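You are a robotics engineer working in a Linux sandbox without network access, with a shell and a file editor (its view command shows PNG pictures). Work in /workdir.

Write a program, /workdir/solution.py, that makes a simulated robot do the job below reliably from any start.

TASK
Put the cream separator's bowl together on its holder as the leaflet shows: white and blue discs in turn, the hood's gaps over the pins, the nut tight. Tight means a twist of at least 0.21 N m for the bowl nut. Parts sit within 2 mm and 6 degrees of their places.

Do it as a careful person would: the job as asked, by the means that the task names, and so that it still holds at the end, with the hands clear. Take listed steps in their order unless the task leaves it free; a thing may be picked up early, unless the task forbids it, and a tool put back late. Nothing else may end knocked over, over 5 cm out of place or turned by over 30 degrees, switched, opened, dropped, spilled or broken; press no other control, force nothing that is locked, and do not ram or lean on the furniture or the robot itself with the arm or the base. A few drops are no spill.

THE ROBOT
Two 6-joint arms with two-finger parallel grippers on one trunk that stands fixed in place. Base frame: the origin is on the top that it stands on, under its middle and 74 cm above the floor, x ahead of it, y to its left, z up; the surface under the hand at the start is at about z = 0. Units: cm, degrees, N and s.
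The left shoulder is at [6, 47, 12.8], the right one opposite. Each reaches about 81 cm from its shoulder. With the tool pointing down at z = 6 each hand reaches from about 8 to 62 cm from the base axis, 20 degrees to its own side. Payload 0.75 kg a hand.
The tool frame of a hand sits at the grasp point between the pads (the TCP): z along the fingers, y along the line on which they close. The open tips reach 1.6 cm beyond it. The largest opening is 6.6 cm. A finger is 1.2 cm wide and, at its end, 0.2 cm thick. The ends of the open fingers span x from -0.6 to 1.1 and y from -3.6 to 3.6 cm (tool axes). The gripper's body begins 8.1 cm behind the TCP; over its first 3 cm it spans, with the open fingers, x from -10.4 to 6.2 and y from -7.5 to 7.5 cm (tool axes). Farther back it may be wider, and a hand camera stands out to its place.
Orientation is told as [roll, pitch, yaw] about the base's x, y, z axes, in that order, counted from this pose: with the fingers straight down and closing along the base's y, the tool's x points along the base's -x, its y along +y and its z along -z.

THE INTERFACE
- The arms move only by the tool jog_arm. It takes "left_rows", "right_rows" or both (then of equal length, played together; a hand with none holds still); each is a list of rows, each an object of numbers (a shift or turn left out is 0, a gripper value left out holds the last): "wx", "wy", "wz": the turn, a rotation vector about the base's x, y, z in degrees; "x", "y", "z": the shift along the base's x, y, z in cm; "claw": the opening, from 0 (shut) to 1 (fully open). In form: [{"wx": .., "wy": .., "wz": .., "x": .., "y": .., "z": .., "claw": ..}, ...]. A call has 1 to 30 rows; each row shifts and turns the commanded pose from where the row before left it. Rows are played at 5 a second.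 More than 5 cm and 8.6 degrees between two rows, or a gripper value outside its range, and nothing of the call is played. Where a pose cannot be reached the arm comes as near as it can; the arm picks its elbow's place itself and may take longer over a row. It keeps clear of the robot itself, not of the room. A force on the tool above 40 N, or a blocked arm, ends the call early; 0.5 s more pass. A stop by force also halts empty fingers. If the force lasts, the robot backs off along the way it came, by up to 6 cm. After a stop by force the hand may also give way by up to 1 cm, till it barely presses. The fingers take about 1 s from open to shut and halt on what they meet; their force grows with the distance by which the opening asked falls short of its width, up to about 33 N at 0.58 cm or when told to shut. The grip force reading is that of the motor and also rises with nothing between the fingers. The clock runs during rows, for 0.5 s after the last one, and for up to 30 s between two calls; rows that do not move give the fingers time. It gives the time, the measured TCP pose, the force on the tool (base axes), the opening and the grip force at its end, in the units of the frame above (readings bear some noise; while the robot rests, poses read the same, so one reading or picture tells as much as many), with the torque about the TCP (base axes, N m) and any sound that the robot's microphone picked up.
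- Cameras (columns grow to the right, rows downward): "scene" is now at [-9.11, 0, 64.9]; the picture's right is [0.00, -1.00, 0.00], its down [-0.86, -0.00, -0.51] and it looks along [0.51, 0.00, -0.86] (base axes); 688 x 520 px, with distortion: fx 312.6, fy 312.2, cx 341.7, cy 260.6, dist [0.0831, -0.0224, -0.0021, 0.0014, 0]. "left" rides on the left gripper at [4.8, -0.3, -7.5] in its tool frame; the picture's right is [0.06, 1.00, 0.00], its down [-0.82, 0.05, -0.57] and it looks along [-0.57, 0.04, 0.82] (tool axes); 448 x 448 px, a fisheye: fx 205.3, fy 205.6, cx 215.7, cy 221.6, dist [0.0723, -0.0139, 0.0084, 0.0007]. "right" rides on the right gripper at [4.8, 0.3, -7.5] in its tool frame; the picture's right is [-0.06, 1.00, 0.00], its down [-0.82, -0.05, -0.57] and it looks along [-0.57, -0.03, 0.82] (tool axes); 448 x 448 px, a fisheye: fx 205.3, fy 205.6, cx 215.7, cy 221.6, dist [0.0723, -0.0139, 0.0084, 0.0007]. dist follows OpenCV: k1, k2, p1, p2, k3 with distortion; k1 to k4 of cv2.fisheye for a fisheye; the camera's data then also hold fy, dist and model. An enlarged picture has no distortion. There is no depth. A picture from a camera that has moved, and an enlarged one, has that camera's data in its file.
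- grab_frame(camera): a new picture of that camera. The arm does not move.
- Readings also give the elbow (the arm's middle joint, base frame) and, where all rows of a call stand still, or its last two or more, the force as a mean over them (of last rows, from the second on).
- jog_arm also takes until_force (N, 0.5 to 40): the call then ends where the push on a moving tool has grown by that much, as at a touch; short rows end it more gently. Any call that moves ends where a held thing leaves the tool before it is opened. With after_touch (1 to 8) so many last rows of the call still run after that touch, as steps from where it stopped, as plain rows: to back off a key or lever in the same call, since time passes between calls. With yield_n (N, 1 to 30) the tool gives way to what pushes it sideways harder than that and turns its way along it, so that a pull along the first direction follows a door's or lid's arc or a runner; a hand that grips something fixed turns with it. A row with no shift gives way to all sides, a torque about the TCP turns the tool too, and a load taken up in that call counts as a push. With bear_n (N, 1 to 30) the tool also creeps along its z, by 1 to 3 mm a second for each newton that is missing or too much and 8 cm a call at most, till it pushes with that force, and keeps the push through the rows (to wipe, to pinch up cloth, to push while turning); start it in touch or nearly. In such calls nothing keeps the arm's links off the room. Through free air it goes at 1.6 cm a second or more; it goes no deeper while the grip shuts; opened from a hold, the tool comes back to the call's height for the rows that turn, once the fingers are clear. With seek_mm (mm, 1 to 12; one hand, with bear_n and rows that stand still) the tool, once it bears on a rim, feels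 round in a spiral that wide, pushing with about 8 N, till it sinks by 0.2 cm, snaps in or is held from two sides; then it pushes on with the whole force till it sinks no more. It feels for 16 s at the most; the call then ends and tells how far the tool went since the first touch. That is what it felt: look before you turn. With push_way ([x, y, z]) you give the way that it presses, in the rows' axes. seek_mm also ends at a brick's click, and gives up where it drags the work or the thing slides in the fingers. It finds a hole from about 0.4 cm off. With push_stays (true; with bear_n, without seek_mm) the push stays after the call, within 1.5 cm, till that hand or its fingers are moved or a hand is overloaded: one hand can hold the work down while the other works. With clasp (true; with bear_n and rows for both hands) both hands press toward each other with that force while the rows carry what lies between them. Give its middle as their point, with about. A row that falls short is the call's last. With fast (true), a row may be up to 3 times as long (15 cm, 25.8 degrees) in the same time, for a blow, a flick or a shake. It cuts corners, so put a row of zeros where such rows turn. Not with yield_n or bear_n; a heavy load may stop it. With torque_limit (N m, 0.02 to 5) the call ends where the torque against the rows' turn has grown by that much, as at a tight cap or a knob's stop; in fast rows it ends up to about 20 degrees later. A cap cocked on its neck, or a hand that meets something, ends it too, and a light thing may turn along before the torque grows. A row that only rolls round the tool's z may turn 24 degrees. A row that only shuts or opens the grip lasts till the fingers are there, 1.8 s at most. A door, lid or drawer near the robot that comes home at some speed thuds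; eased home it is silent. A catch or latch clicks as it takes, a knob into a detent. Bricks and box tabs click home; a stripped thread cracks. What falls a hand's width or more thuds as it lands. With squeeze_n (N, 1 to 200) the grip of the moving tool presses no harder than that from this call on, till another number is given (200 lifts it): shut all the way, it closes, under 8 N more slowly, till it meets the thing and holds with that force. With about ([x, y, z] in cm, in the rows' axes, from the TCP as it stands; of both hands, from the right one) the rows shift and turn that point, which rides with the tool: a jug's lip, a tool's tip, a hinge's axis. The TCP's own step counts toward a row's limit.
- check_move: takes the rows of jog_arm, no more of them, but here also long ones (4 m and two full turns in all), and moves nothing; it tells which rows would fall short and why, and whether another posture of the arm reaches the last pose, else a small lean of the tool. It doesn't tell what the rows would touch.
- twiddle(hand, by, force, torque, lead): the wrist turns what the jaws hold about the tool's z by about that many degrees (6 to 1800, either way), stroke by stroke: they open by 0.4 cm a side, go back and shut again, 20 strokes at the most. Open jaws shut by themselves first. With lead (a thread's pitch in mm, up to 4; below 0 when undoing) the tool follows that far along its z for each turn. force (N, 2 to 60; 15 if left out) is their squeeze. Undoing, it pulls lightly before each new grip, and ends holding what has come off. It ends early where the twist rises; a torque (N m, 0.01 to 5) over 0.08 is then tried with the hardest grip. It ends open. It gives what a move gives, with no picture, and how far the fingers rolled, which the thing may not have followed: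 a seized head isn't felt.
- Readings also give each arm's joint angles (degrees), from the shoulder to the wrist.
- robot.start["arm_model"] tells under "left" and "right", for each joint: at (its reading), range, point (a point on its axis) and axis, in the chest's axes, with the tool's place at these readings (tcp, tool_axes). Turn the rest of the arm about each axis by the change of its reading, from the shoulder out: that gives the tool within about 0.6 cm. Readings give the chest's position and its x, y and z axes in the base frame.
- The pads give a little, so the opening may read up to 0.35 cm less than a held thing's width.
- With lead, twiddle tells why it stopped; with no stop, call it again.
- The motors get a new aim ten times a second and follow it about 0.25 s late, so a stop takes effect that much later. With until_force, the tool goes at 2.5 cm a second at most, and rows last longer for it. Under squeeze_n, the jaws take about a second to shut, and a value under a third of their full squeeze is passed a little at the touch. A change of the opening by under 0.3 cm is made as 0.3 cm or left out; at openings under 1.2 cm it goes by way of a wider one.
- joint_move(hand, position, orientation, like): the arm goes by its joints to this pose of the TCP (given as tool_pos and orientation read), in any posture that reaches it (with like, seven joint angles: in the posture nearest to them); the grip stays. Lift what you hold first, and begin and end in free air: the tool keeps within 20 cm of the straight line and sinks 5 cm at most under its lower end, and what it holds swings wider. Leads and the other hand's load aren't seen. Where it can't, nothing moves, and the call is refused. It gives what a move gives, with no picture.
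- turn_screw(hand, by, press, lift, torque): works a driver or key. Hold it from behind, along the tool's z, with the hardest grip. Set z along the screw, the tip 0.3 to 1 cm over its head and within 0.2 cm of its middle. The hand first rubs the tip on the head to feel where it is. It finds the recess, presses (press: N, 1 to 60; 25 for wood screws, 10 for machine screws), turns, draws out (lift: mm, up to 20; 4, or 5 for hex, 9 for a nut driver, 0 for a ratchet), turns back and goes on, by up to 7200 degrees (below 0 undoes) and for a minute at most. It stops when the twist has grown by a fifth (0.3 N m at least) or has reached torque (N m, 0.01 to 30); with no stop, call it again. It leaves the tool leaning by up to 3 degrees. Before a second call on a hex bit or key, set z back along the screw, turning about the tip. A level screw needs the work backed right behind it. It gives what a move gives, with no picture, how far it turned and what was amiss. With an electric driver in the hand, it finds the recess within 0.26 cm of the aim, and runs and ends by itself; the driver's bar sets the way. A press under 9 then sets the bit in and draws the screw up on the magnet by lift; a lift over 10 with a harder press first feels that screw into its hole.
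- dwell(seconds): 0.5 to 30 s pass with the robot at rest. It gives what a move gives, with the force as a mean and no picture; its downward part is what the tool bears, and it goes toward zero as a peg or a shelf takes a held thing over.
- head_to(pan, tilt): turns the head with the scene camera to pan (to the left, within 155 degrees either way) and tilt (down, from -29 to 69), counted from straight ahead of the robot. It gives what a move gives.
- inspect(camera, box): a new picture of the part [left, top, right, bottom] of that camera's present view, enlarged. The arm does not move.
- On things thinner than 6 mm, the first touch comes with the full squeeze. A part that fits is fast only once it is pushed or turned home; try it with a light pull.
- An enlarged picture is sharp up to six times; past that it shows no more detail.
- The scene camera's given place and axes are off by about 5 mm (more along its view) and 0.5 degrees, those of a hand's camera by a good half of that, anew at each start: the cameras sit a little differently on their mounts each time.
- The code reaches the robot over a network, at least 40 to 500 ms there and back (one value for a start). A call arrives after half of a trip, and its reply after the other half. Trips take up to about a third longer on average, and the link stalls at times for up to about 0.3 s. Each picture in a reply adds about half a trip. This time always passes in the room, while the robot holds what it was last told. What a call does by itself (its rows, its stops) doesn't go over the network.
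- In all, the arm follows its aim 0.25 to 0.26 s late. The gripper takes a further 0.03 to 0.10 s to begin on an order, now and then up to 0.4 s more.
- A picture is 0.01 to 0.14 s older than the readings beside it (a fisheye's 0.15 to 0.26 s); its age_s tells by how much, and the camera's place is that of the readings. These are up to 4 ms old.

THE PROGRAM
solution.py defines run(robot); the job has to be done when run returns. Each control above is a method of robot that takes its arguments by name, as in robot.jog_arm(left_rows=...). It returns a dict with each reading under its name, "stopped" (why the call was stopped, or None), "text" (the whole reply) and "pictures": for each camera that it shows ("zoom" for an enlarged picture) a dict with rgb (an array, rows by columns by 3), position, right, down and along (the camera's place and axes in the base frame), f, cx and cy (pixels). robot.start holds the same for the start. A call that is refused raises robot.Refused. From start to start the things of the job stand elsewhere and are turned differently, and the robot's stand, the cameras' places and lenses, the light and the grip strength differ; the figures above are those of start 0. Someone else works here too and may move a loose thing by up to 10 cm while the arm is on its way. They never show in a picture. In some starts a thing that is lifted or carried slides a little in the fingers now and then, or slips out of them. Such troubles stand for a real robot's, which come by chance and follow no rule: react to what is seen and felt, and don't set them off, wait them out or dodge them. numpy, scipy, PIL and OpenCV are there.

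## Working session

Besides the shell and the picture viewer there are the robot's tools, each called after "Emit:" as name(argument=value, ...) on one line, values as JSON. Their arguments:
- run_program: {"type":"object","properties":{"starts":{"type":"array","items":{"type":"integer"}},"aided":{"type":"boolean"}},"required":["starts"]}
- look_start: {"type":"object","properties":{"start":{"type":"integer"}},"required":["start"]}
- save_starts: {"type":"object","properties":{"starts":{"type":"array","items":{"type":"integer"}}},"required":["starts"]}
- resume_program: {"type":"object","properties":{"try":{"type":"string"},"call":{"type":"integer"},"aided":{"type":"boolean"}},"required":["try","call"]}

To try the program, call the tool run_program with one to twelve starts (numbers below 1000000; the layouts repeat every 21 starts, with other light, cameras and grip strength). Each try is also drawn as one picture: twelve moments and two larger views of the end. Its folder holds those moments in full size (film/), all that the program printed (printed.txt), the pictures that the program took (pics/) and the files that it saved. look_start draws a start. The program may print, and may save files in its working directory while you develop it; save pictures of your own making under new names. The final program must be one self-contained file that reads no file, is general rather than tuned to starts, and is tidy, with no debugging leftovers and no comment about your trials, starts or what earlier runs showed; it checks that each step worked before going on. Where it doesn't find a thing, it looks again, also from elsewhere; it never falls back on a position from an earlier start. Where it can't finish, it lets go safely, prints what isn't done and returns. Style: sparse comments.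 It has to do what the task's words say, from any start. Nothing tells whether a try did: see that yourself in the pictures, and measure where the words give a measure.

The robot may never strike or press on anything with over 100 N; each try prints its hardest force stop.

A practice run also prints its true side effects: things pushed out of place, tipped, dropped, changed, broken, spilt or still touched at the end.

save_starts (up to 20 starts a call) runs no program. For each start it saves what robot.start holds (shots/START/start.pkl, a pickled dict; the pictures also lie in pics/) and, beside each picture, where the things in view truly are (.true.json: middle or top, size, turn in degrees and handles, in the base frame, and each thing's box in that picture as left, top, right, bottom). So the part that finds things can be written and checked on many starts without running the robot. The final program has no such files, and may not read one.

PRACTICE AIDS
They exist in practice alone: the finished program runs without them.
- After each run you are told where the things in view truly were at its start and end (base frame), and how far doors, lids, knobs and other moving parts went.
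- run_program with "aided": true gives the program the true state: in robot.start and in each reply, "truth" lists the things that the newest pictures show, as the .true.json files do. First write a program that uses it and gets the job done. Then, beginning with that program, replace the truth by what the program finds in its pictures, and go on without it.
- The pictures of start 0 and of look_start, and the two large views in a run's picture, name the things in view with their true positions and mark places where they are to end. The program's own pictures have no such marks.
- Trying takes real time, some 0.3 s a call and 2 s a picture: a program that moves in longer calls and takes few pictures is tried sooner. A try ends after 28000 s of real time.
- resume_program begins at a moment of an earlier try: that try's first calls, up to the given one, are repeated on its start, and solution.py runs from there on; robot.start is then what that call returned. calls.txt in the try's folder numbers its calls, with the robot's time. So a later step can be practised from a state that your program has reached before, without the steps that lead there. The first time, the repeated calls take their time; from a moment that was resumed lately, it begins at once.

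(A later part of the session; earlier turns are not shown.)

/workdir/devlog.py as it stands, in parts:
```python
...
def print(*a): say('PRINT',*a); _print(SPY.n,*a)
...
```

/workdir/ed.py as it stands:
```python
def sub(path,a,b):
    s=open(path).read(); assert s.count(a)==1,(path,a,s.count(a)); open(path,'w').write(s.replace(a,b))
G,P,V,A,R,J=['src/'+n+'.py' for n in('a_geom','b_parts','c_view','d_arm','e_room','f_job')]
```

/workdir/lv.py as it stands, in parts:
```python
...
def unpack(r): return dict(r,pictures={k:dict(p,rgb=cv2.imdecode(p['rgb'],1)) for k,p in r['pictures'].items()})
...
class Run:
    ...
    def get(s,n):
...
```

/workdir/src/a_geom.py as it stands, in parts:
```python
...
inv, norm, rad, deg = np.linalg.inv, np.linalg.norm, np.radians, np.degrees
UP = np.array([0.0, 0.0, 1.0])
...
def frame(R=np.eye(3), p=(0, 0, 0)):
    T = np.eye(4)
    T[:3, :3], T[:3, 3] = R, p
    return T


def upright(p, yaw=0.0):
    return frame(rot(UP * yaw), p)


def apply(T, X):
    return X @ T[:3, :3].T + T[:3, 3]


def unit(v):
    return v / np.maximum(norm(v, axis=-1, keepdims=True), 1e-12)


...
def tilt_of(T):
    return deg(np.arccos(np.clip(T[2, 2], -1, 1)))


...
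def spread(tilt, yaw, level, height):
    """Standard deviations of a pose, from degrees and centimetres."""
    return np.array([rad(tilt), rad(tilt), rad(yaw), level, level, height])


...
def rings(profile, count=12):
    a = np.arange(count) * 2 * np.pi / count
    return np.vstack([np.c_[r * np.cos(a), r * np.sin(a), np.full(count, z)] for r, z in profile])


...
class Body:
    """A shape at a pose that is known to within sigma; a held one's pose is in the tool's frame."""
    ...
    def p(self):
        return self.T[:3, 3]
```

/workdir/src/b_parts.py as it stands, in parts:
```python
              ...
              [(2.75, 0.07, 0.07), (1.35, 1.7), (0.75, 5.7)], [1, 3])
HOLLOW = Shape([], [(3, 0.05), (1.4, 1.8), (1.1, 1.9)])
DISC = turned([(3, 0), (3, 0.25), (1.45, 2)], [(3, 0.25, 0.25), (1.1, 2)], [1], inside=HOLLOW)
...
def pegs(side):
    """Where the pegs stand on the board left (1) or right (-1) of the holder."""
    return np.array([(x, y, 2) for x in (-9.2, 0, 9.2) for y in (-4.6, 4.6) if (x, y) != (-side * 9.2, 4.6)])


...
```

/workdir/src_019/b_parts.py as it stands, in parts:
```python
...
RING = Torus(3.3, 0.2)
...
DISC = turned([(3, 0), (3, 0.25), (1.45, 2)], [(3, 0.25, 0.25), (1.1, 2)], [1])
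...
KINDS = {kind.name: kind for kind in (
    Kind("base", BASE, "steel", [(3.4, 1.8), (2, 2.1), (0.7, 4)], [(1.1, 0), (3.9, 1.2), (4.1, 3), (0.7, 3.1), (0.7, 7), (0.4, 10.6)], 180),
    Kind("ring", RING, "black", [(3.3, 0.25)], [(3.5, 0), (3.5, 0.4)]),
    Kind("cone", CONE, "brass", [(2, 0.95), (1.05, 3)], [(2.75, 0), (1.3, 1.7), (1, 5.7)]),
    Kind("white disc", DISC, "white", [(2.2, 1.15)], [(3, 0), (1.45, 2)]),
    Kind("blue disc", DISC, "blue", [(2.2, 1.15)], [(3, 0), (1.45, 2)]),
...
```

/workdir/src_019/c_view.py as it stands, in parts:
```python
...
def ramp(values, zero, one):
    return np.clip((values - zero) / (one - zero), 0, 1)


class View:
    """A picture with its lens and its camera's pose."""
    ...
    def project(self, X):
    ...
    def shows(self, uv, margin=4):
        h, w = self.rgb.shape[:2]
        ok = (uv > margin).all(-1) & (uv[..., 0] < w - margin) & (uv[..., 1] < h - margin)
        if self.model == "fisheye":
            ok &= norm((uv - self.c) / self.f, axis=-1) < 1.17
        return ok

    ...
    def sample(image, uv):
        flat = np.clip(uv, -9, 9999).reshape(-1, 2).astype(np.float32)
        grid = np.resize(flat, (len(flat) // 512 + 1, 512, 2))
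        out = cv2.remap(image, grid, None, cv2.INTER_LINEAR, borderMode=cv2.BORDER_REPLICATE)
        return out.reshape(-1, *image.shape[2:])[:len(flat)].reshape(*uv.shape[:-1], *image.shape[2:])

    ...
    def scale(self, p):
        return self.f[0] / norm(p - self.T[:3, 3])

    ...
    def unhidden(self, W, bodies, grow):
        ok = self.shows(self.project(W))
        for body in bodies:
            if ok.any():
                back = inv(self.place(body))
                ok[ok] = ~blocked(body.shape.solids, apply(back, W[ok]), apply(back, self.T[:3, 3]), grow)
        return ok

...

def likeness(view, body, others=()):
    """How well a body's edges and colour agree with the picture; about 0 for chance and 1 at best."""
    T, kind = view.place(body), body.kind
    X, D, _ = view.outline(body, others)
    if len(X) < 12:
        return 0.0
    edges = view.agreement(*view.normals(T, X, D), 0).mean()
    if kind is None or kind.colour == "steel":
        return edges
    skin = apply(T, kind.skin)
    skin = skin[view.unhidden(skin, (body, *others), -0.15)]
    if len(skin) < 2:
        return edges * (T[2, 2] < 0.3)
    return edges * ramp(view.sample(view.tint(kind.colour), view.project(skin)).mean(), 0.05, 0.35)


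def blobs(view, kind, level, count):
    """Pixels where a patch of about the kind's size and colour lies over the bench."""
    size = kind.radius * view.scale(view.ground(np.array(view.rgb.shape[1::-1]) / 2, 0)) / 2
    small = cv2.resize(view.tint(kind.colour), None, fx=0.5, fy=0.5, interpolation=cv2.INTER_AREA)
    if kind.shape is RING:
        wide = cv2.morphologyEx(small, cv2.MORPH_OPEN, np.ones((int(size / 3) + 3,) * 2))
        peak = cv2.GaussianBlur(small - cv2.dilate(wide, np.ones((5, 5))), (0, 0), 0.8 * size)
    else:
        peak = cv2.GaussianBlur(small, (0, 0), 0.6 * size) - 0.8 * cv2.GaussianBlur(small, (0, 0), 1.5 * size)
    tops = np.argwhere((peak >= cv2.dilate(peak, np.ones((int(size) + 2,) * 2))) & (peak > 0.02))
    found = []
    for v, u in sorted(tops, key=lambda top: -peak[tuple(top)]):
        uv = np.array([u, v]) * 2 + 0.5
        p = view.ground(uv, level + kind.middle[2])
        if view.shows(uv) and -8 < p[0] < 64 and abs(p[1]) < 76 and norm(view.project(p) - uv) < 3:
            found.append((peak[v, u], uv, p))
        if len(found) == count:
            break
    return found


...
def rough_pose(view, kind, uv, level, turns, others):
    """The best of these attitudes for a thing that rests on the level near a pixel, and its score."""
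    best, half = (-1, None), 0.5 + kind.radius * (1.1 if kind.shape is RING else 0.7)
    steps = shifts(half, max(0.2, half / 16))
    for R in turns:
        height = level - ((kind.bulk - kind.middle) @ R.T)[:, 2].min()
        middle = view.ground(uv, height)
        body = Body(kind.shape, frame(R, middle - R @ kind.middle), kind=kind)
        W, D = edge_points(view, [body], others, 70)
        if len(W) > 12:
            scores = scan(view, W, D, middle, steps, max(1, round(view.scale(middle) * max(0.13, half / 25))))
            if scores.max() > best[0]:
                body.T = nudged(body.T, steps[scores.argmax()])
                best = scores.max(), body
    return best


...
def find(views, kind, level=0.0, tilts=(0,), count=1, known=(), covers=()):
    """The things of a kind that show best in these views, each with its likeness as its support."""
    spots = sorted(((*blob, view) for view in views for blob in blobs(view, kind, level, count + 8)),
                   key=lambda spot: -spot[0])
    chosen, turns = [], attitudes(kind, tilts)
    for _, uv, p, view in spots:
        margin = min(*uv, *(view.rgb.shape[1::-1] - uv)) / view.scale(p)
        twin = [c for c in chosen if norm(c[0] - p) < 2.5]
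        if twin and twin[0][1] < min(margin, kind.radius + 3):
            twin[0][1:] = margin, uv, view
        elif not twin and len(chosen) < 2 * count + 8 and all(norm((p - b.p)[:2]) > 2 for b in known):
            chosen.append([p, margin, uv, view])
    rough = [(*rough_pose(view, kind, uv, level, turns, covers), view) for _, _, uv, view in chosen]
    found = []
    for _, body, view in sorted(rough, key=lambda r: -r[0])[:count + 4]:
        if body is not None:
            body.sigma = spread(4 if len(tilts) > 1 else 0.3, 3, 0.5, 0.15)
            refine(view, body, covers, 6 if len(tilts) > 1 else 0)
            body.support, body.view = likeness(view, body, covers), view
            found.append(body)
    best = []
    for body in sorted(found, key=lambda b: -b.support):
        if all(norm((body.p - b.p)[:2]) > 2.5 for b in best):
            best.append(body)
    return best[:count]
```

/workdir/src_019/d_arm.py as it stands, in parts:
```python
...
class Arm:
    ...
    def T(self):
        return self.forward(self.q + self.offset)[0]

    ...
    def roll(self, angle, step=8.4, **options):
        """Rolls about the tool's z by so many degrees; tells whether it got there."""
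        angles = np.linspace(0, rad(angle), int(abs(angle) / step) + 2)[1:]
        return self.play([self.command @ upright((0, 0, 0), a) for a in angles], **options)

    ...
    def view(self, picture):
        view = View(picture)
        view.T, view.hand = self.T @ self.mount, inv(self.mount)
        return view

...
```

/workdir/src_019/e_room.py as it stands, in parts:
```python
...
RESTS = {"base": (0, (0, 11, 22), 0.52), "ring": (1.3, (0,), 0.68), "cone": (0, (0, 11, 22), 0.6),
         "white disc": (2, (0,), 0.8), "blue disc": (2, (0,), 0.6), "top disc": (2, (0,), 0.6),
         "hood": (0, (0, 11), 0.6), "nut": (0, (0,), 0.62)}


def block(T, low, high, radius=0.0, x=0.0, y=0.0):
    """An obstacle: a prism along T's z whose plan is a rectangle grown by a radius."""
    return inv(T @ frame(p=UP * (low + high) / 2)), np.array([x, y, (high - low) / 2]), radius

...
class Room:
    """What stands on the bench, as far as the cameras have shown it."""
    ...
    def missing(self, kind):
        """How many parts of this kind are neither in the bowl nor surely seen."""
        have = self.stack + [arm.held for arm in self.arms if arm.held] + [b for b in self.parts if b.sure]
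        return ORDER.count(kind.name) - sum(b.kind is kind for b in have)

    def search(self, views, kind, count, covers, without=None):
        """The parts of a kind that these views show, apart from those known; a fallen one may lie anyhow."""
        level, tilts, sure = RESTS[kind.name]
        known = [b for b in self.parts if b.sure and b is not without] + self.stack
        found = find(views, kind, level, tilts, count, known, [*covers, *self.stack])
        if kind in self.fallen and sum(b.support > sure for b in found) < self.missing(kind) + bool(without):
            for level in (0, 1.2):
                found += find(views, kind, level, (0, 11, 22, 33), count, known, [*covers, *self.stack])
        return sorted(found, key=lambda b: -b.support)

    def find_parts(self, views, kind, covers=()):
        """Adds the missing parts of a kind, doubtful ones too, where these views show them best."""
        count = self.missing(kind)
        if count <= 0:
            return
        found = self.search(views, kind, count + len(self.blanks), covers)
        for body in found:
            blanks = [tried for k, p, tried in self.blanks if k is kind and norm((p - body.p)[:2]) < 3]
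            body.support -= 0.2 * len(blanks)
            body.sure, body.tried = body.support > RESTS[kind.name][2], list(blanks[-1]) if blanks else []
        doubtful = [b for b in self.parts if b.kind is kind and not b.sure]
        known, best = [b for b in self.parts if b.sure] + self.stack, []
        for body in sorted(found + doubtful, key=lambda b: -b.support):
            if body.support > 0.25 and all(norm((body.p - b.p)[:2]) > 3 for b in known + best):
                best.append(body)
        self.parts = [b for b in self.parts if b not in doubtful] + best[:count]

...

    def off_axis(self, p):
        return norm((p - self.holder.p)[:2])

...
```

View /workdir/pics/a.png

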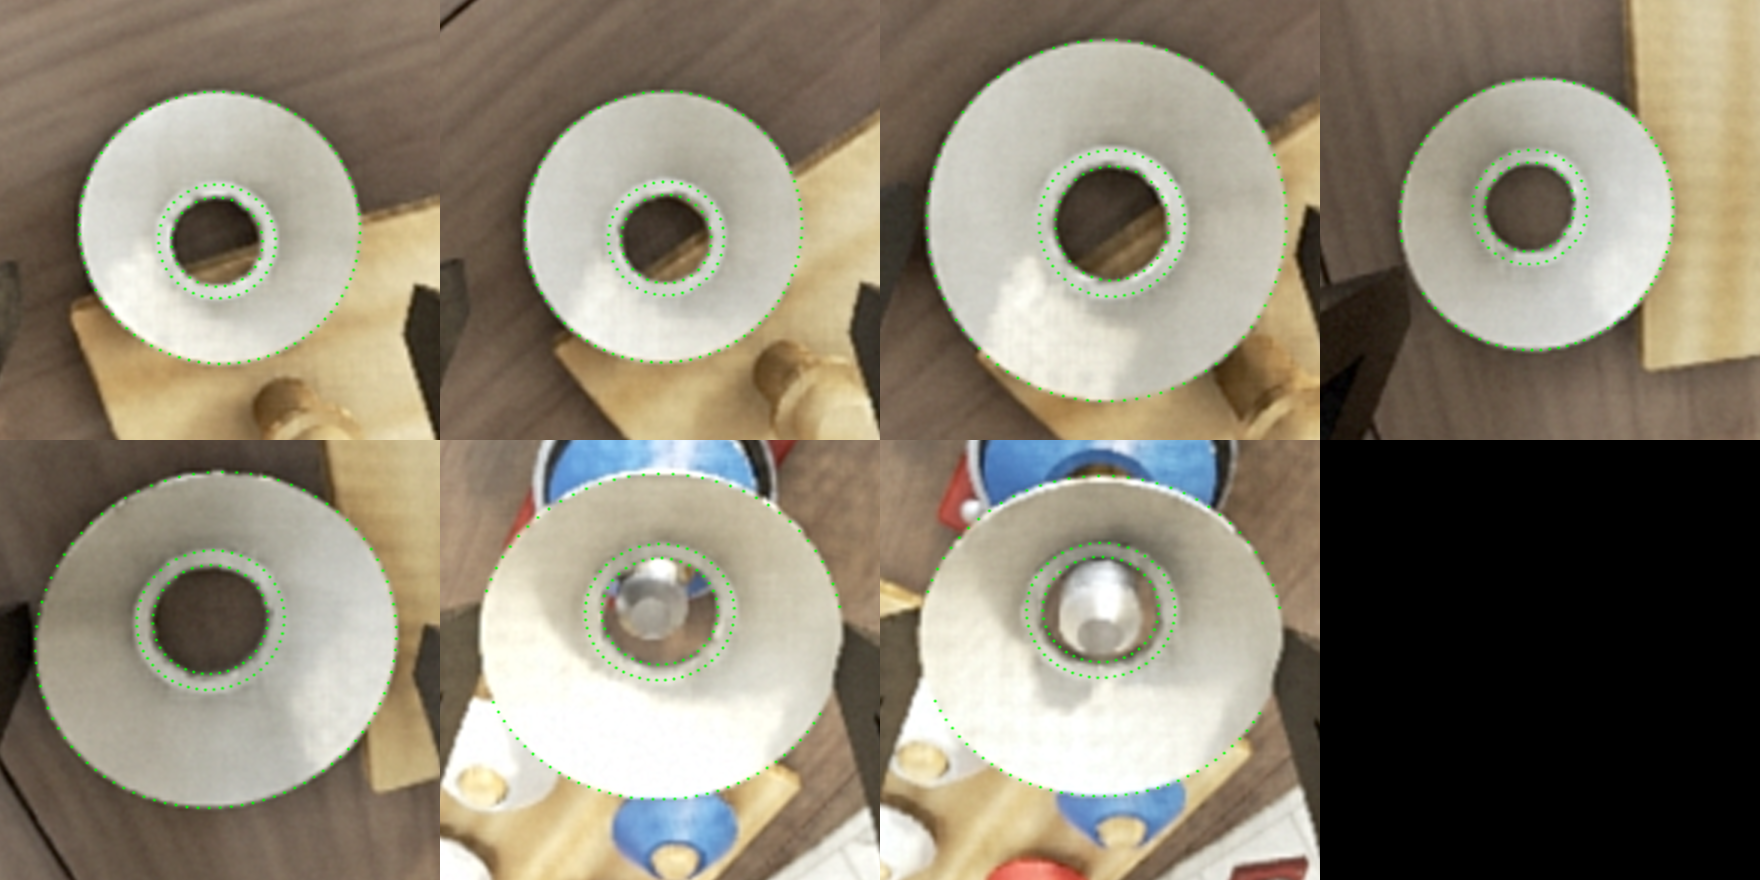

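```bash
cd /workdir && export OMP_NUM_THREADS=1 && python3 - <<'E'
from ed import *
sub(P,'[(3, 0.05), (1.4, 1.8), (1.1, 1.9)]','[(3, 0.05), (1.1, 1.95)]')
sub(V,'''def likeness(view, body, others=()):''','''def cord_shown(view, T, others):
    """The share of a ring's length that is darker than both its sides."""
    core = apply(T, rings([(RING.radius, RING.cord)], 48))
    side = 0.45 * unit(np.cross(np.roll(core, 1, 0) - np.roll(core, -1, 0), core - view.T[:3, 3]))
    left, middle, right = (view.sample(view.tone, view.project(core + k * side)).mean(1) for k in (-1, 0, 1))
    seen = view.unhidden(core, others, 0.3)
    return ramp(np.minimum(left, right) - middle, 0.2, 1.2) @ seen / max(seen.sum(), 16)


def likeness(view, body, others=()):''')
sub(V,'''    skin = apply(T, kind.skin)
    skin = skin[view.unhidden(skin, (body, *others), -0.15)]
    if len(skin) < 2:
        return edges * (T[2, 2] < 0.3)
''','''    if kind.shape is RING:
        return edges * ramp(cord_shown(view, T, others), 0.3, 0.65)
    skin = apply(T, kind.skin)
    from_above = (view.T[:3, 3] - T[:3, 3]) @ T[:3, 2] > 0
    skin = skin[view.unhidden(skin, [b for b in others if b is not body] + [body] * int(from_above), -0.15)]
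    if len(skin) < 2:
        return 0.0
''')
sub(V,'''        if view.shows(uv) and -8 < p[0] < 64 and abs(p[1]) < 76 and norm(view.project(p) - uv) < 3:
''','''        near = view.model != "fisheye" or view.scale(p) > 5
        if view.shows(uv) and near and -8 < p[0] < 64 and abs(p[1]) < 76 and norm(view.project(p) - uv) < 3:
''')
sub(V,'''        body = Body(kind.shape, frame(R, middle - R @ kind.middle), kind=kind)
''','''        if kind.shape is RING and abs(R[:, 2] @ unit(view.T[:3, 3] - middle)) < 0.3:
            continue
        body = Body(kind.shape, frame(R, middle - R @ kind.middle), kind=kind)
''')
sub(V,'body.sigma = spread(4 if len(tilts) > 1 else 0.3, 3, 0.5, 0.15)','body.sigma = spread(4 if len(tilts) > 1 else 0.3, 3, 0.5, 0.15 if len(tilts) < 4 else 0.5)')
sub(R,'''         "hood": (0, (0, 11), 0.6), "nut": (0, (0,), 0.62)}
''','''         "hood": (0, (0, 11), 0.6), "nut": (0, (0,), 0.62)}
# The tilts that a fallen part may have.
LEANING, TOPPLED, OVERTURNED = (0, 11, 22, 33, 44), (88, 98, 108, 118), (136, 147, 158, 169, 180)
FALLS = {"ring": [LEANING], "nut": [LEANING[:3]], "white disc": [LEANING, OVERTURNED],
         "blue disc": [LEANING, OVERTURNED], "top disc": [LEANING, TOPPLED, OVERTURNED]}
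''')
sub(R,'''        known = [b for b in self.parts if b.sure and b is not without] + self.stack
        found = find(views, kind, level, tilts, count, known, [*covers, *self.stack])
        if kind in self.fallen and sum(b.support > sure for b in found) < self.missing(kind) + bool(without):
            for level in (0, 1.2):
                found += find(views, kind, level, (0, 11, 22, 33), count, known, [*covers, *self.stack])
        return sorted(found, key=lambda b: -b.support)
''','''        rests, known = [RESTS[kind.name][:2]], self.known(kind, without)
        if kind in self.fallen:
            rests += itertools.product((0, 1.2), FALLS.get(kind.name, [LEANING, TOPPLED]))
        found = [b for rest in rests for b in find(views, kind, *rest, count, known, [*covers, *self.stack])]
        return sorted(found, key=lambda b: -b.support)
''')
sub(R,'''        level, tilts, sure = RESTS[kind.name]
''','')
sub(R,'''    def search(self, views''','''    def known(self, kind, without=None):
        """The parts whose places one of this kind cannot share; a ring may lie over any loose one."""
        return self.stack + [b for b in self.parts if b.sure and b is not without and kind.shape is not RING]

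    def search(self, views''')
sub(R,'known, best = [b for b in self.parts if b.sure] + self.stack, []','known, best = self.known(kind), []')
sub(R,'''    def off_axis(self, p):''','''    def astray(self, part):
        return part.kind in self.fallen and all(norm((p - part.p)[:2]) > 1 for p in self.pegs())

    def off_axis(self, p):''')
E
cat > t38.py <<'E'
from lv import *
import time
def test(run,ns,name,truthname):
    R=Run(run); views=[]; cov=[]
    for n in ns:
        if R.calls[n]['k']['camera']=='scene': v=View(unpack(R.calls[n]['r'])['pictures']['zoom']); v.truth=R.calls[n]['r'].get('truth')
        else: v,B,cov=R.get(n)
        views.append(v)
    room=Room(None,[]); room.fallen={KINDS[name]}; t0=time.time()
    tr={tuple(t['centre']):t for v in views for t in v.truth or [] if t['name']==truthname}
    on=[t for t in tr.values() if name!='ring' and abs(t['centre'][2]-3)<.15 and t['tilt']<3]
    for t in on: b=Body(DISC,upright(np.array(t['centre'])-UP),kind=KINDS[name]); b.sure=True; room.parts.append(b)
    f=room.search(views,KINDS[name],1,cov)
    print(run,ns[0],'true',[(t['centre'],t['tilt']) for t in tr.values() if t not in on],'%.0fs'%(time.time()-t0))
    print('    ',*['%.2f %s t%.0f |'%(b.support,apply(b.T,UP*b.kind.height/2).round(1),tilt_of(b.T)) for b in f])
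if __name__=='__main__':
    test('019_start38',range(115,121),'ring','sealing ring')
    test('019_start38',range(123,129),'ring','sealing ring')
    test('019_start38',[101],'ring','sealing ring')
    test('019_start38',[322],'ring','sealing ring')
    test('019_start57',range(144,150),'white disc','white disc')
    for n in(200,204,279,315): test('019_start57',[n],'white disc','white disc')
E
python3 t38.py; for r in 48 47 37; do grep -A12 "FAULT dropped" runs/019_start$r/log.txt | grep "sight\|grip\|survey" | cut -c1-170; done
```

```text
019_start38 115 true [([32.9, -22.5, 3.5], 42)] 7s
     0.92 [ 32.5 -22.    3.5] t43 | 0.92 [ 32.4 -21.9   3.6] t42 | 0.15 [27.6  0.6  1.5] t0 |
019_start38 123 true [([32.9, -22.5, 3.5], 42)] 6s
     0.93 [ 32.3 -21.9   3.4] t42 | 0.93 [ 32.4 -22.    3.3] t43 | 0.44 [40.7 11.6  1.4] t0 |
019_start38 101 true [([32.9, -22.5, 3.5], 42)] 4s
     0.00 [ 34.3 -11.4   1.5] t0 | 0.00 [ 33.6 -11.5   1.6] t29 | 0.00 [ 34.5 -11.6   0.9] t9 |
019_start38 322 true [([32.9, -22.5, 3.5], 42)] 2s
     0.00 [ 24.5 -30.1   1.5] t0 | 0.00 [ 24.5 -29.9   1.8] t38 | 0.00 [ 24.  -29.9   2.7] t27 |
019_start57 144 true [([14.2, 17.3, 1.6], 150)] 11s
     0.95 [14.6 17.4  1.6] t150 | 0.95 [14.6 17.3  1.6] t150 | 0.94 [14.1 17.   2.9] t30 | 0.94 [14.1 16.9  3. ] t30 | 0.56 [13.9 16.7  3. ] t0 |
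019_start57 200 true [([14.2, 17.3, 1.6], 150), ([26.6, 5.2, 4.6], 0)] 9s
     0.92 [13.9 17.   1.3] t151 | 0.60 [14.2 16.8  2.8] t34 | 0.55 [3.3 4.8 2.8] t169 | 0.53 [14.4 16.6  3.1] t14 | 0.46 [14.2 16.8  3. ] t0 |
019_start57 204 true [([14.2, 17.3, 1.6], 150), ([26.6, 5.2, 4.6], 0)] 7s
     0.94 [14.1 17.2  1.3] t151 | 0.90 [28.9 25.8  2.8] t0 | 0.71 [13.3 17.3  2.7] t31 | 0.63 [14.3 17.1  2.3] t147 | 0.52 [14.7 16.5  3.2] t20 |
019_start57 279 true [([14.1, 17.2, 1.6], 151), ([26.6, 5.2, 4.6], 0), ([26.6, 5.2, 5.3], 0)] 7s
     0.95 [14.  17.   1.3] t151 | 0.87 [13.6 16.8  2.8] t15 | 0.83 [27.4  4.5  2.5] t171 | 0.81 [13.5 16.8  2.7] t21 | 0.59 [13.8 16.9  2.7] t0 |
019_start57 315 true [([12.6, 18.0, 1.0], 180), ([26.6, 5.0, 4.6], 0), ([26.6, 5.0, 5.3], 0)] 9s
     0.97 [12.4 17.6  0.9] t179 | 0.84 [12.2 17.9  2.4] t18 | 0.81 [12.3 17.7  2.4] t11 | 0.71 [12.4 17.8  1.7] t171 | 0.69 [12.4 17.6  2.6] t0 |
155 255s grip white disc left twist 15 lean 20
157 259s sight 2.5 white disc s0.95 L0.94 [17.44  3.87  1.87] y0 t0.7 true [17.2, 2.6, 3.0] err [ 0.25  1.26 -0.13] y-84 t0
158 259s grip white disc left twist 15 lean 20
161 263s sight 0.8 white disc s0.69 L0.77 [17.43  3.83  1.86] y0 t1.2 true [17.2, 2.6, 3.0] err [ 0.24  1.21 -0.14] y-84 t0
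175 347s grip white disc left twist -0 lean 20
177 349s sight 2.5 white disc s0.61 L0.29 [25.54 -4.85  3.78] y1 t3.0 true [21.7, 2.8, 1.8] err [ 3.79 -7.64  2.98] y118 t18
180 353s grip white disc left twist -10 lean 20
182 357s sight 2.5 white disc s0.99 L0.95 [30.21  6.11  2.  ] y2 t0.4 true [31.2, 6.1, 3.0] err [-0.99  0.01 -0.  ] y-101 t0
343 528s grip blue disc left twist 53 lean 20
```

```bash
cd /workdir && wc -l src/*.py && cat src/a_geom.py src/b_parts.py
```

```text
  218 src/a_geom.py
  102 src/b_parts.py
  382 src/c_view.py
  275 src/d_arm.py
  212 src/e_room.py
  564 src/f_job.py
 1753 total
"""Puts the cream separator's bowl together on its holder, guided by the cameras."""
import itertools

import cv2
import numpy as np
from scipy.spatial import ConvexHull
from scipy.spatial.transform import Rotation

inv, norm, rad, deg = np.linalg.inv, np.linalg.norm, np.radians, np.degrees
UP = np.array([0.0, 0.0, 1.0])


# ---------------------------------------------------------------- geometry

def rot(vector):
    return cv2.Rodrigues(np.array(vector, float))[0]


def rotvec(R):
    return Rotation.from_matrix(R).as_rotvec()


def frame(R=np.eye(3), p=(0, 0, 0)):
    T = np.eye(4)
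    T[:3, :3], T[:3, 3] = R, p
    return T


def upright(p, yaw=0.0):
    return frame(rot(UP * yaw), p)


def apply(T, X):
    return X @ T[:3, :3].T + T[:3, 3]


def unit(v):
    return v / np.maximum(norm(v, axis=-1, keepdims=True), 1e-12)


def nudged(T, step):
    """T turned about its own origin by step[:3] and shifted by step[3:]."""
    return frame(rot(step[:3]) @ T[:3, :3], T[:3, 3] + step[3:])


def gap(A, B):
    """The step that takes B to A."""
    return np.r_[rotvec(A[:3, :3] @ B[:3, :3].T), A[:3, 3] - B[:3, 3]]


def swing(a, b):
    """The shortest turn from direction a to direction b."""
    axis = np.cross(a, b)
    return rot(unit(axis) * np.arctan2(norm(axis), a @ b))


def yaw_of(T):
    level = swing(T[:3, 2], UP) @ T[:3, 0]
    return np.arctan2(level[1], level[0])


def tilt_of(T):
    return deg(np.arccos(np.clip(T[2, 2], -1, 1)))


def wrap(angle, period=2 * np.pi):
    return (angle + period / 2) % period - period / 2


def spread(tilt, yaw, level, height):
    """Standard deviations of a pose, from degrees and centimetres."""
    return np.array([rad(tilt), rad(tilt), rad(yaw), level, level, height])


# ------------------------------------------------------------------ shapes

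class Lathe:
    """A solid of revolution, given by (radius, height) pairs from the bottom up."""

    def __init__(self, profile, at=(0, 0, 0)):
        self.at = np.array(at, float)
        bands = [(*a, *b) for a, b in zip(profile, profile[1:]) if b[1] > a[1]]
        self.r0, self.z0, self.r1, self.z1 = np.array(bands, float).T
        self.middle = self.at + UP * (self.z0[0] + self.z1[-1]) / 2
        self.reach = np.hypot(max(r for r, _ in profile), (self.z1[-1] - self.z0[0]) / 2)

    def blocks(self, X, eye, grow):
        X, d = (X - self.at)[:, None], (eye - X)[:, None]
        dz = np.where(abs(d[..., 2]) < 1e-6, 1e-6, d[..., 2])
        ta, tb = (self.z0 - X[..., 2]) / dz, (self.z1 - X[..., 2]) / dz
        lo, hi = np.maximum(np.minimum(ta, tb), 1e-4), np.minimum(np.maximum(ta, tb), 1)
        slope = (self.r1 - self.r0) / (self.z1 - self.z0)
        r, dr = self.r0 + grow + slope * (X[..., 2] - self.z0), slope * dz
        a = (d[..., :2] ** 2).sum(-1) - dr ** 2
        b = (X[..., :2] * d[..., :2]).sum(-1) - r * dr
        c = (X[..., :2] ** 2).sum(-1) - r ** 2
        nearest = np.clip(-b / np.where(a > 1e-9, a, 1e-9), lo, hi)
        inside = np.min([(a * t + 2 * b) * t + c for t in (lo, hi, nearest)], axis=0) < 0
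        return (inside & (hi > lo)).any(1)


class Hull:
    """The convex solid around some points."""

    def __init__(self, points):
        points = np.array(points, float)
        self.planes = np.unique(ConvexHull(points).equations.round(6), axis=0)
        self.middle = (points.min(0) + points.max(0)) / 2
        self.reach = norm(points - self.middle, axis=1).max()

    def blocks(self, X, eye, grow):
        height = X @ self.planes[:, :3].T + self.planes[:, 3] - grow
        rate = (eye - X) @ self.planes[:, :3].T
        t = -height / np.where(abs(rate) < 1e-9, 1e-9, rate)
        enter = np.where(rate <= -1e-9, t, 0).max(1)
        leave = np.where(rate > -1e-9, t, 1).min(1)
        return np.maximum(enter, 0) < np.minimum(leave, 1)


def blocked(solids, X, eye, grow):
    out = np.zeros(len(X), bool)
    way = unit(X - eye)
    for solid in solids:
        to = solid.middle - eye
        near = np.flatnonzero((to @ to - (way @ to) ** 2 < (solid.reach + 0.5) ** 2) & ~out)
        if len(near):
            out[near] = solid.blocks(X[near], eye, grow)
    return out


def rectangle(x, y, z):
    return [(x, y, z), (-x, y, z), (-x, -y, z), (x, -y, z)]


def rings(profile, count=12):
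    a = np.arange(count) * 2 * np.pi / count
    return np.vstack([np.c_[r * np.cos(a), r * np.sin(a), np.full(count, z)] for r, z in profile])


def loop(corners):
    return list(zip(corners, corners[1:] + corners[:1]))


class Shape:
    """Solids, and the circles, flanks and lines on them that show as edges.

    A circle is (radius, height, wall, x, y); wall is the height of a thin band
    below it, negative where the band faces inward. A hollow shape shows its inside from below.
    """

    def __init__(self, solids, circles=(), flanks=(), lines=(), inside=None):
        self.solids, self.inside = list(solids), inside
        self.circles = [np.r_[c, 0, 0, 0][:5] for c in circles]
        self.flanks = list(flanks)
        self.lines = [np.array(line, float) for line in lines]

    def edges(self, eye, f, pitch=3.0):
        """Points on the edges that show from eye, some pixels apart, and their directions."""
        if self.inside and norm(eye[:2]) < -1.4 * eye[2]:
            return self.inside.edges(eye, f, pitch)
        lines = list(self.lines)
        for (r0, z0), (r1, z1) in self.flanks:
            c = (r0 + (r1 - r0) / (z1 - z0) * (eye[2] - z0)) / max(norm(eye[:2]), 1e-6)
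            if abs(c) < 0.97:
                for a in np.arctan2(eye[1], eye[0]) + np.array([1, -1]) * np.arccos(c):
                    u = np.array([np.cos(a), np.sin(a), 0])
                    lines.append(np.array([u * r0 + UP * z0, u * r1 + UP * z1]))
        X, D, E = [], [], []
        for k, (r, z, wall, x, y) in enumerate(self.circles):
            n = int(np.clip(2 * np.pi * r * f / norm(eye - (x, y, z)) / pitch, 8, 90))
            a = np.arange(n) * 2 * np.pi / n
            out = np.c_[np.cos(a), np.sin(a), np.zeros(n)]
            top = r * out + (x, y, z)
            band = wall * f * (out * (eye - top)).sum(1) / ((eye - top) ** 2).sum(1)
            wide = band > 2.5
            top[(band > 0) & ~wide, 2] -= abs(wall) / 2
            X += [top, top[wide] - UP * abs(wall)]
            D.append(np.cross(UP, np.r_[out, out[wide]]))
            E.append(np.full(n + wide.sum(), k))
        for k, (a, b) in enumerate(lines, len(self.circles)):
            angle = np.arccos(min(unit(a - eye) @ unit(b - eye), 1))
            n = int(np.clip(angle * f / pitch, 1, 50))
            X.append(a + (np.arange(n)[:, None] + 0.75) / (n + 0.5) * (b - a))
            D.append(np.tile(unit(b - a), (n, 1)))
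            E.append(np.full(n, k))
        X, D, E = np.vstack(X), np.vstack(D), np.concatenate(E)
        seen = ~blocked(self.solids, X, eye, -0.02)
        return X[seen], D[seen], E[seen]


class Torus(Shape):
    """A ring of round section that lies on the level 0."""

    def __init__(self, radius, cord):
        super().__init__([])
        self.radius, self.cord = radius, cord

    def edges(self, eye, f, pitch=3.0):
        n = int(np.clip(2 * np.pi * self.radius * f / norm(eye) / pitch, 8, 90))
        core = rings([(self.radius, self.cord)], n)
        D = np.cross(UP, core) / self.radius
        side = self.cord * unit(np.cross(D, core - eye))
        return np.r_[core + side, core - side], np.r_[D, D], np.repeat([0, 1], n)


class Body:
    """A shape at a pose that is known to within sigma; a held one's pose is in the tool's frame."""

    def __init__(self, shape, T, sigma=np.zeros(6), kind=None, held=False):
        self.shape, self.T, self.sigma, self.kind, self.held = shape, T, sigma, kind, held
        self.support, self.seen = 0.0, 0

    def copy(self):
        return Body(self.shape, self.T.copy(), self.sigma, self.kind, self.held)

    @property
    def p(self):
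        return self.T[:3, 3]


# The parts, each with its origin in the middle of its foot (cm).

def turned(profile, circles, flanks, solids=(), lines=(), inside=None):
    sides = [(profile[k], profile[k + 1]) for k in flanks]
    return Shape([Lathe(profile), *solids], circles, sides, lines, inside)


def both_ends(points):
    return [np.array(points, float) * (s, s, 1) for s in (1, -1)]


PIN = [(r, y, z) for r in (3.7, 4.11) for y, z in
       ((0.3, 1.2), (0.3, 2.64), (0.06, 3), (-0.06, 3), (-0.3, 2.64), (-0.3, 1.2))]
PIN_EDGES = ((0, 1), (1, 2), (3, 4), (4, 5), (6, 7), (7, 8), (9, 10), (10, 11), (1, 7), (2, 8), (3, 9), (4, 10), (6, 11))
PIN_LINES = [line for a, b in PIN_EDGES for line in both_ends([PIN[a], PIN[b]])]
GAP_LINES = [line for y in (0.45, -0.45) for line in both_ends([(3.55, y, 0.5), (3.98, y, 0.5)])]
HEXAGON = [(1.732 * np.cos(a), 1.732 * np.sin(a)) for a in rad(np.arange(30, 390, 60))]

BASE = turned([(3.8, 1.2), (3.8, 1.8), (3.06, 1.8), (2.96, 2.1), (0.7, 2.1), (0.7, 10), (0.39, 10.6)],
              [(3.8, 1.8, 0.6), (3, 2.1, 0.3), (0.7, 2.1), (0.39, 10.6)], [4, 5],
              [Hull(p) for p in both_ends(PIN)], PIN_LINES)
RING = Torus(3.3, 0.2)
CONE = turned([(2.75, 0), (2.75, 0.07), (1.35, 1.7), (1.05, 1.7), (1.05, 5.2), (0.92, 5.7)],
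              [(2.75, 0.07, 0.07), (1.35, 1.7), (0.75, 5.7)], [1, 3])
HOLLOW = Shape([], [(3, 0.05), (1.1, 1.95)])
DISC = turned([(3, 0), (3, 0.25), (1.45, 2)], [(3, 0.25, 0.25), (1.1, 2)], [1], inside=HOLLOW)
TOP_DISC = turned([(3, 0), (3, 0.25), (1.4, 2), (1.4, 3.4)], [(3, 0.25, 0.25), (1.4, 3.4), (1.1, 3.4)], [1, 2],
                  inside=HOLLOW)
HOOD = turned([(4.02, 0), (4.02, 0.5), (3.56, 0.5), (3.56, 3.77), (1.83, 5.77), (1.83, 7.2)],
              [(4.02, 0.5), (3.56, 0.5), (3.56, 3.77), (1.83, 5.77), (1.82, 7.2), (0.75, 7.2)], [2, 3, 4],
              lines=GAP_LINES)
NUT = Shape([Hull([(x, y, z) for x, y in HEXAGON for z in (0, 1.3)])], [(0.72, 1.3)],
            lines=[line for z in (0, 1.3) for line in loop([(x, y, z) for x, y in HEXAGON])])
HOLDER = Shape([Hull(rectangle(5.12, 3.52, 0) + rectangle(5.12, 3.52, 1.03)),
                Hull(rectangle(2.43, 1.82, 1) + rectangle(2.43, 1.82, 2.5))],
               [(0.36, 1.22, 0, x, y) for x, y, _ in rectangle(4.12, 2.52, 0)],
               lines=loop(rectangle(5.12, 3.52, 1.03)) + loop(rectangle(2.43, 1.82, 2.5))
               + loop(rectangle(1.52, 0.92, 2.5)))
MACHINE = turned([(8.7, 0), (8.7, 1.2), (6.3, 2.7), (5.2, 12), (7.15, 12), (7.15, 18.7), (3, 18.7), (3, 25),
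                  (9.45, 25), (11.55, 33.3)], [(8.7, 1.2, 1.2), (7.15, 18.7), (9.45, 25), (11.55, 33.3), (10.85, 33.3)], [8])
SPOUTS = np.array([[(7, 0, 14), (13.8, 0, 11.5)], [(5.44, 4.41, 17.5), (10.72, 8.68, 15)]])
LEAFLET = Shape([], lines=loop([(21, 0, 0.5), (-21, 0, 0.5), (-21, 14.1, 26.5), (21, 14.1, 26.5)]))


def pegs(side):
    """Where the pegs stand on the board left (1) or right (-1) of the holder."""
    return np.array([(x, y, 2) for x in (-9.2, 0, 9.2) for y in (-4.6, 4.6) if (x, y) != (-side * 9.2, 4.6)])


def board(side):
    """A drying board with all its discs."""
    solids = [Hull(rectangle(13.79, 8.98, 0) + rectangle(13.79, 8.98, 0.97))]
    solids += [Lathe([(3, 0), (3, 0.25), (1.4, 2), (1.4, 3.4)], p) for p in pegs(side)]
    return Shape(solids, [(3, 2.25, 0.25, x, y) for x, y, _ in pegs(side)], lines=loop(rectangle(13.79, 8.98, 0.97)))


def fingers(opening):
    """The two fingers in the tool's frame."""
    wedge = [(1.0, -0.1, 1.65), (-0.3, -0.1, 1.65), (1.0, 0.3, 1.65), (-2.7, 0.5, -5.3),
             (1.9, 0.5, -3.6), (2.05, 2.9, -3.6), (-2.7, 3, -5.3)]
    knuckle = [(x, y, z) for x in (-2.5, 2.5) for y in (0.55, 3.5) for z in (-3.6, -8)]
    tip = [[(0.75, 0, 1.6), (-0.22, 0, 1.6)], [(-0.22, 0, 1.6), (-2.32, 0.57, -4.07)],
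           [(0.75, 0.2, 1.6), (1.49, 1.75, -2.07)]]

    def pair(points):
        return [(np.array(points) + (0, opening / 2, 0)) * (1, s, 1) for s in (1, -1)]
    return (Shape([Hull(p) for p in pair(wedge) + pair(knuckle)]),
            Shape([], lines=[line for ends in tip for line in pair(ends)]))


class Kind:
    """What a thing looks like: its edges, its colour and where that shows, its bulk and its symmetry."""

    def __init__(self, name, shape, colour, skin, bulk, period=0):
        self.name, self.shape, self.colour, self.period = name, shape, colour, rad(period)
        self.skin, self.bulk, self.profile = rings(skin), rings(bulk), bulk
        self.middle = self.skin.mean(0)
        self.radius, self.height = np.max(bulk, axis=0)


HOLDER_KIND = Kind("holder", HOLDER, "red", [(3, 1.03), (1.7, 2.5)], [(5.1, 0), (2.4, 2.5)], 180)
MACHINE_KIND = Kind("separator", MACHINE, "red", [(7.5, 2), (6, 6)], [(8.7, 0)])
KINDS = {kind.name: kind for kind in (
    Kind("base", BASE, "steel", [(3.4, 1.8), (2, 2.1), (0.7, 4)], [(1.1, 0), (3.9, 1.2), (4.1, 3), (0.7, 3.1), (0.7, 7), (0.4, 10.6)], 180),
    Kind("ring", RING, "black", [(3.3, 0.25)], [(3.5, 0), (3.5, 0.4)]),
    Kind("cone", CONE, "brass", [(2, 0.95), (1.05, 3)], [(2.75, 0), (1.3, 1.7), (1, 5.7)]),
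    Kind("white disc", DISC, "white", [(2.2, 1.15)], [(3, 0), (1.45, 2)]),
    Kind("blue disc", DISC, "blue", [(2.2, 1.15)], [(3, 0), (1.45, 2)]),
    Kind("top disc", TOP_DISC, "red", [(2.2, 1.15), (1.4, 2.7)], [(3, 0), (1.4, 2), (1.4, 3.4)]),
    Kind("hood", HOOD, "steel", [(3.56, 2), (2.7, 4.8), (1.3, 7.2)], [(4, 0), (3.56, 3.8), (1.83, 5.8), (1.83, 7.2)], 180),
    Kind("nut", NUT, "brass", [(1.15, 1.3)], [(1.7, 0), (1.7, 1.3)], 60))}


def hand_balls(opening):
    """Balls that fill the hand, as centres in the tool's frame and radii."""
    finger = [(0.25, 0.1, 1.2, 0.5), (0.2, 0.4, 0, 0.9), (0, 0.8, -1.5, 1.4), (-0.2, 1.3, -3.4, 2.1), (0, 1.5, -6, 2.5)]
    return np.array([(x, s * (opening / 2 + y), z, r) for x, y, z, r in finger for s in (1, -1)]
                    + [(x, y, -9.7, 2.2) for x in (-1.5, 1.5) for y in (-5.5, -2, 2, 5.5)]
                    + [(4.8, 0, -8.8, 2.3), (4.5, 0, -12.5, 2.5), (-5, 0, -10.6, 2.8), (-8, 0, -10.6, 2.6),
                       (0, 0, -14, 4), (0, 0, -20, 4.5)])
```

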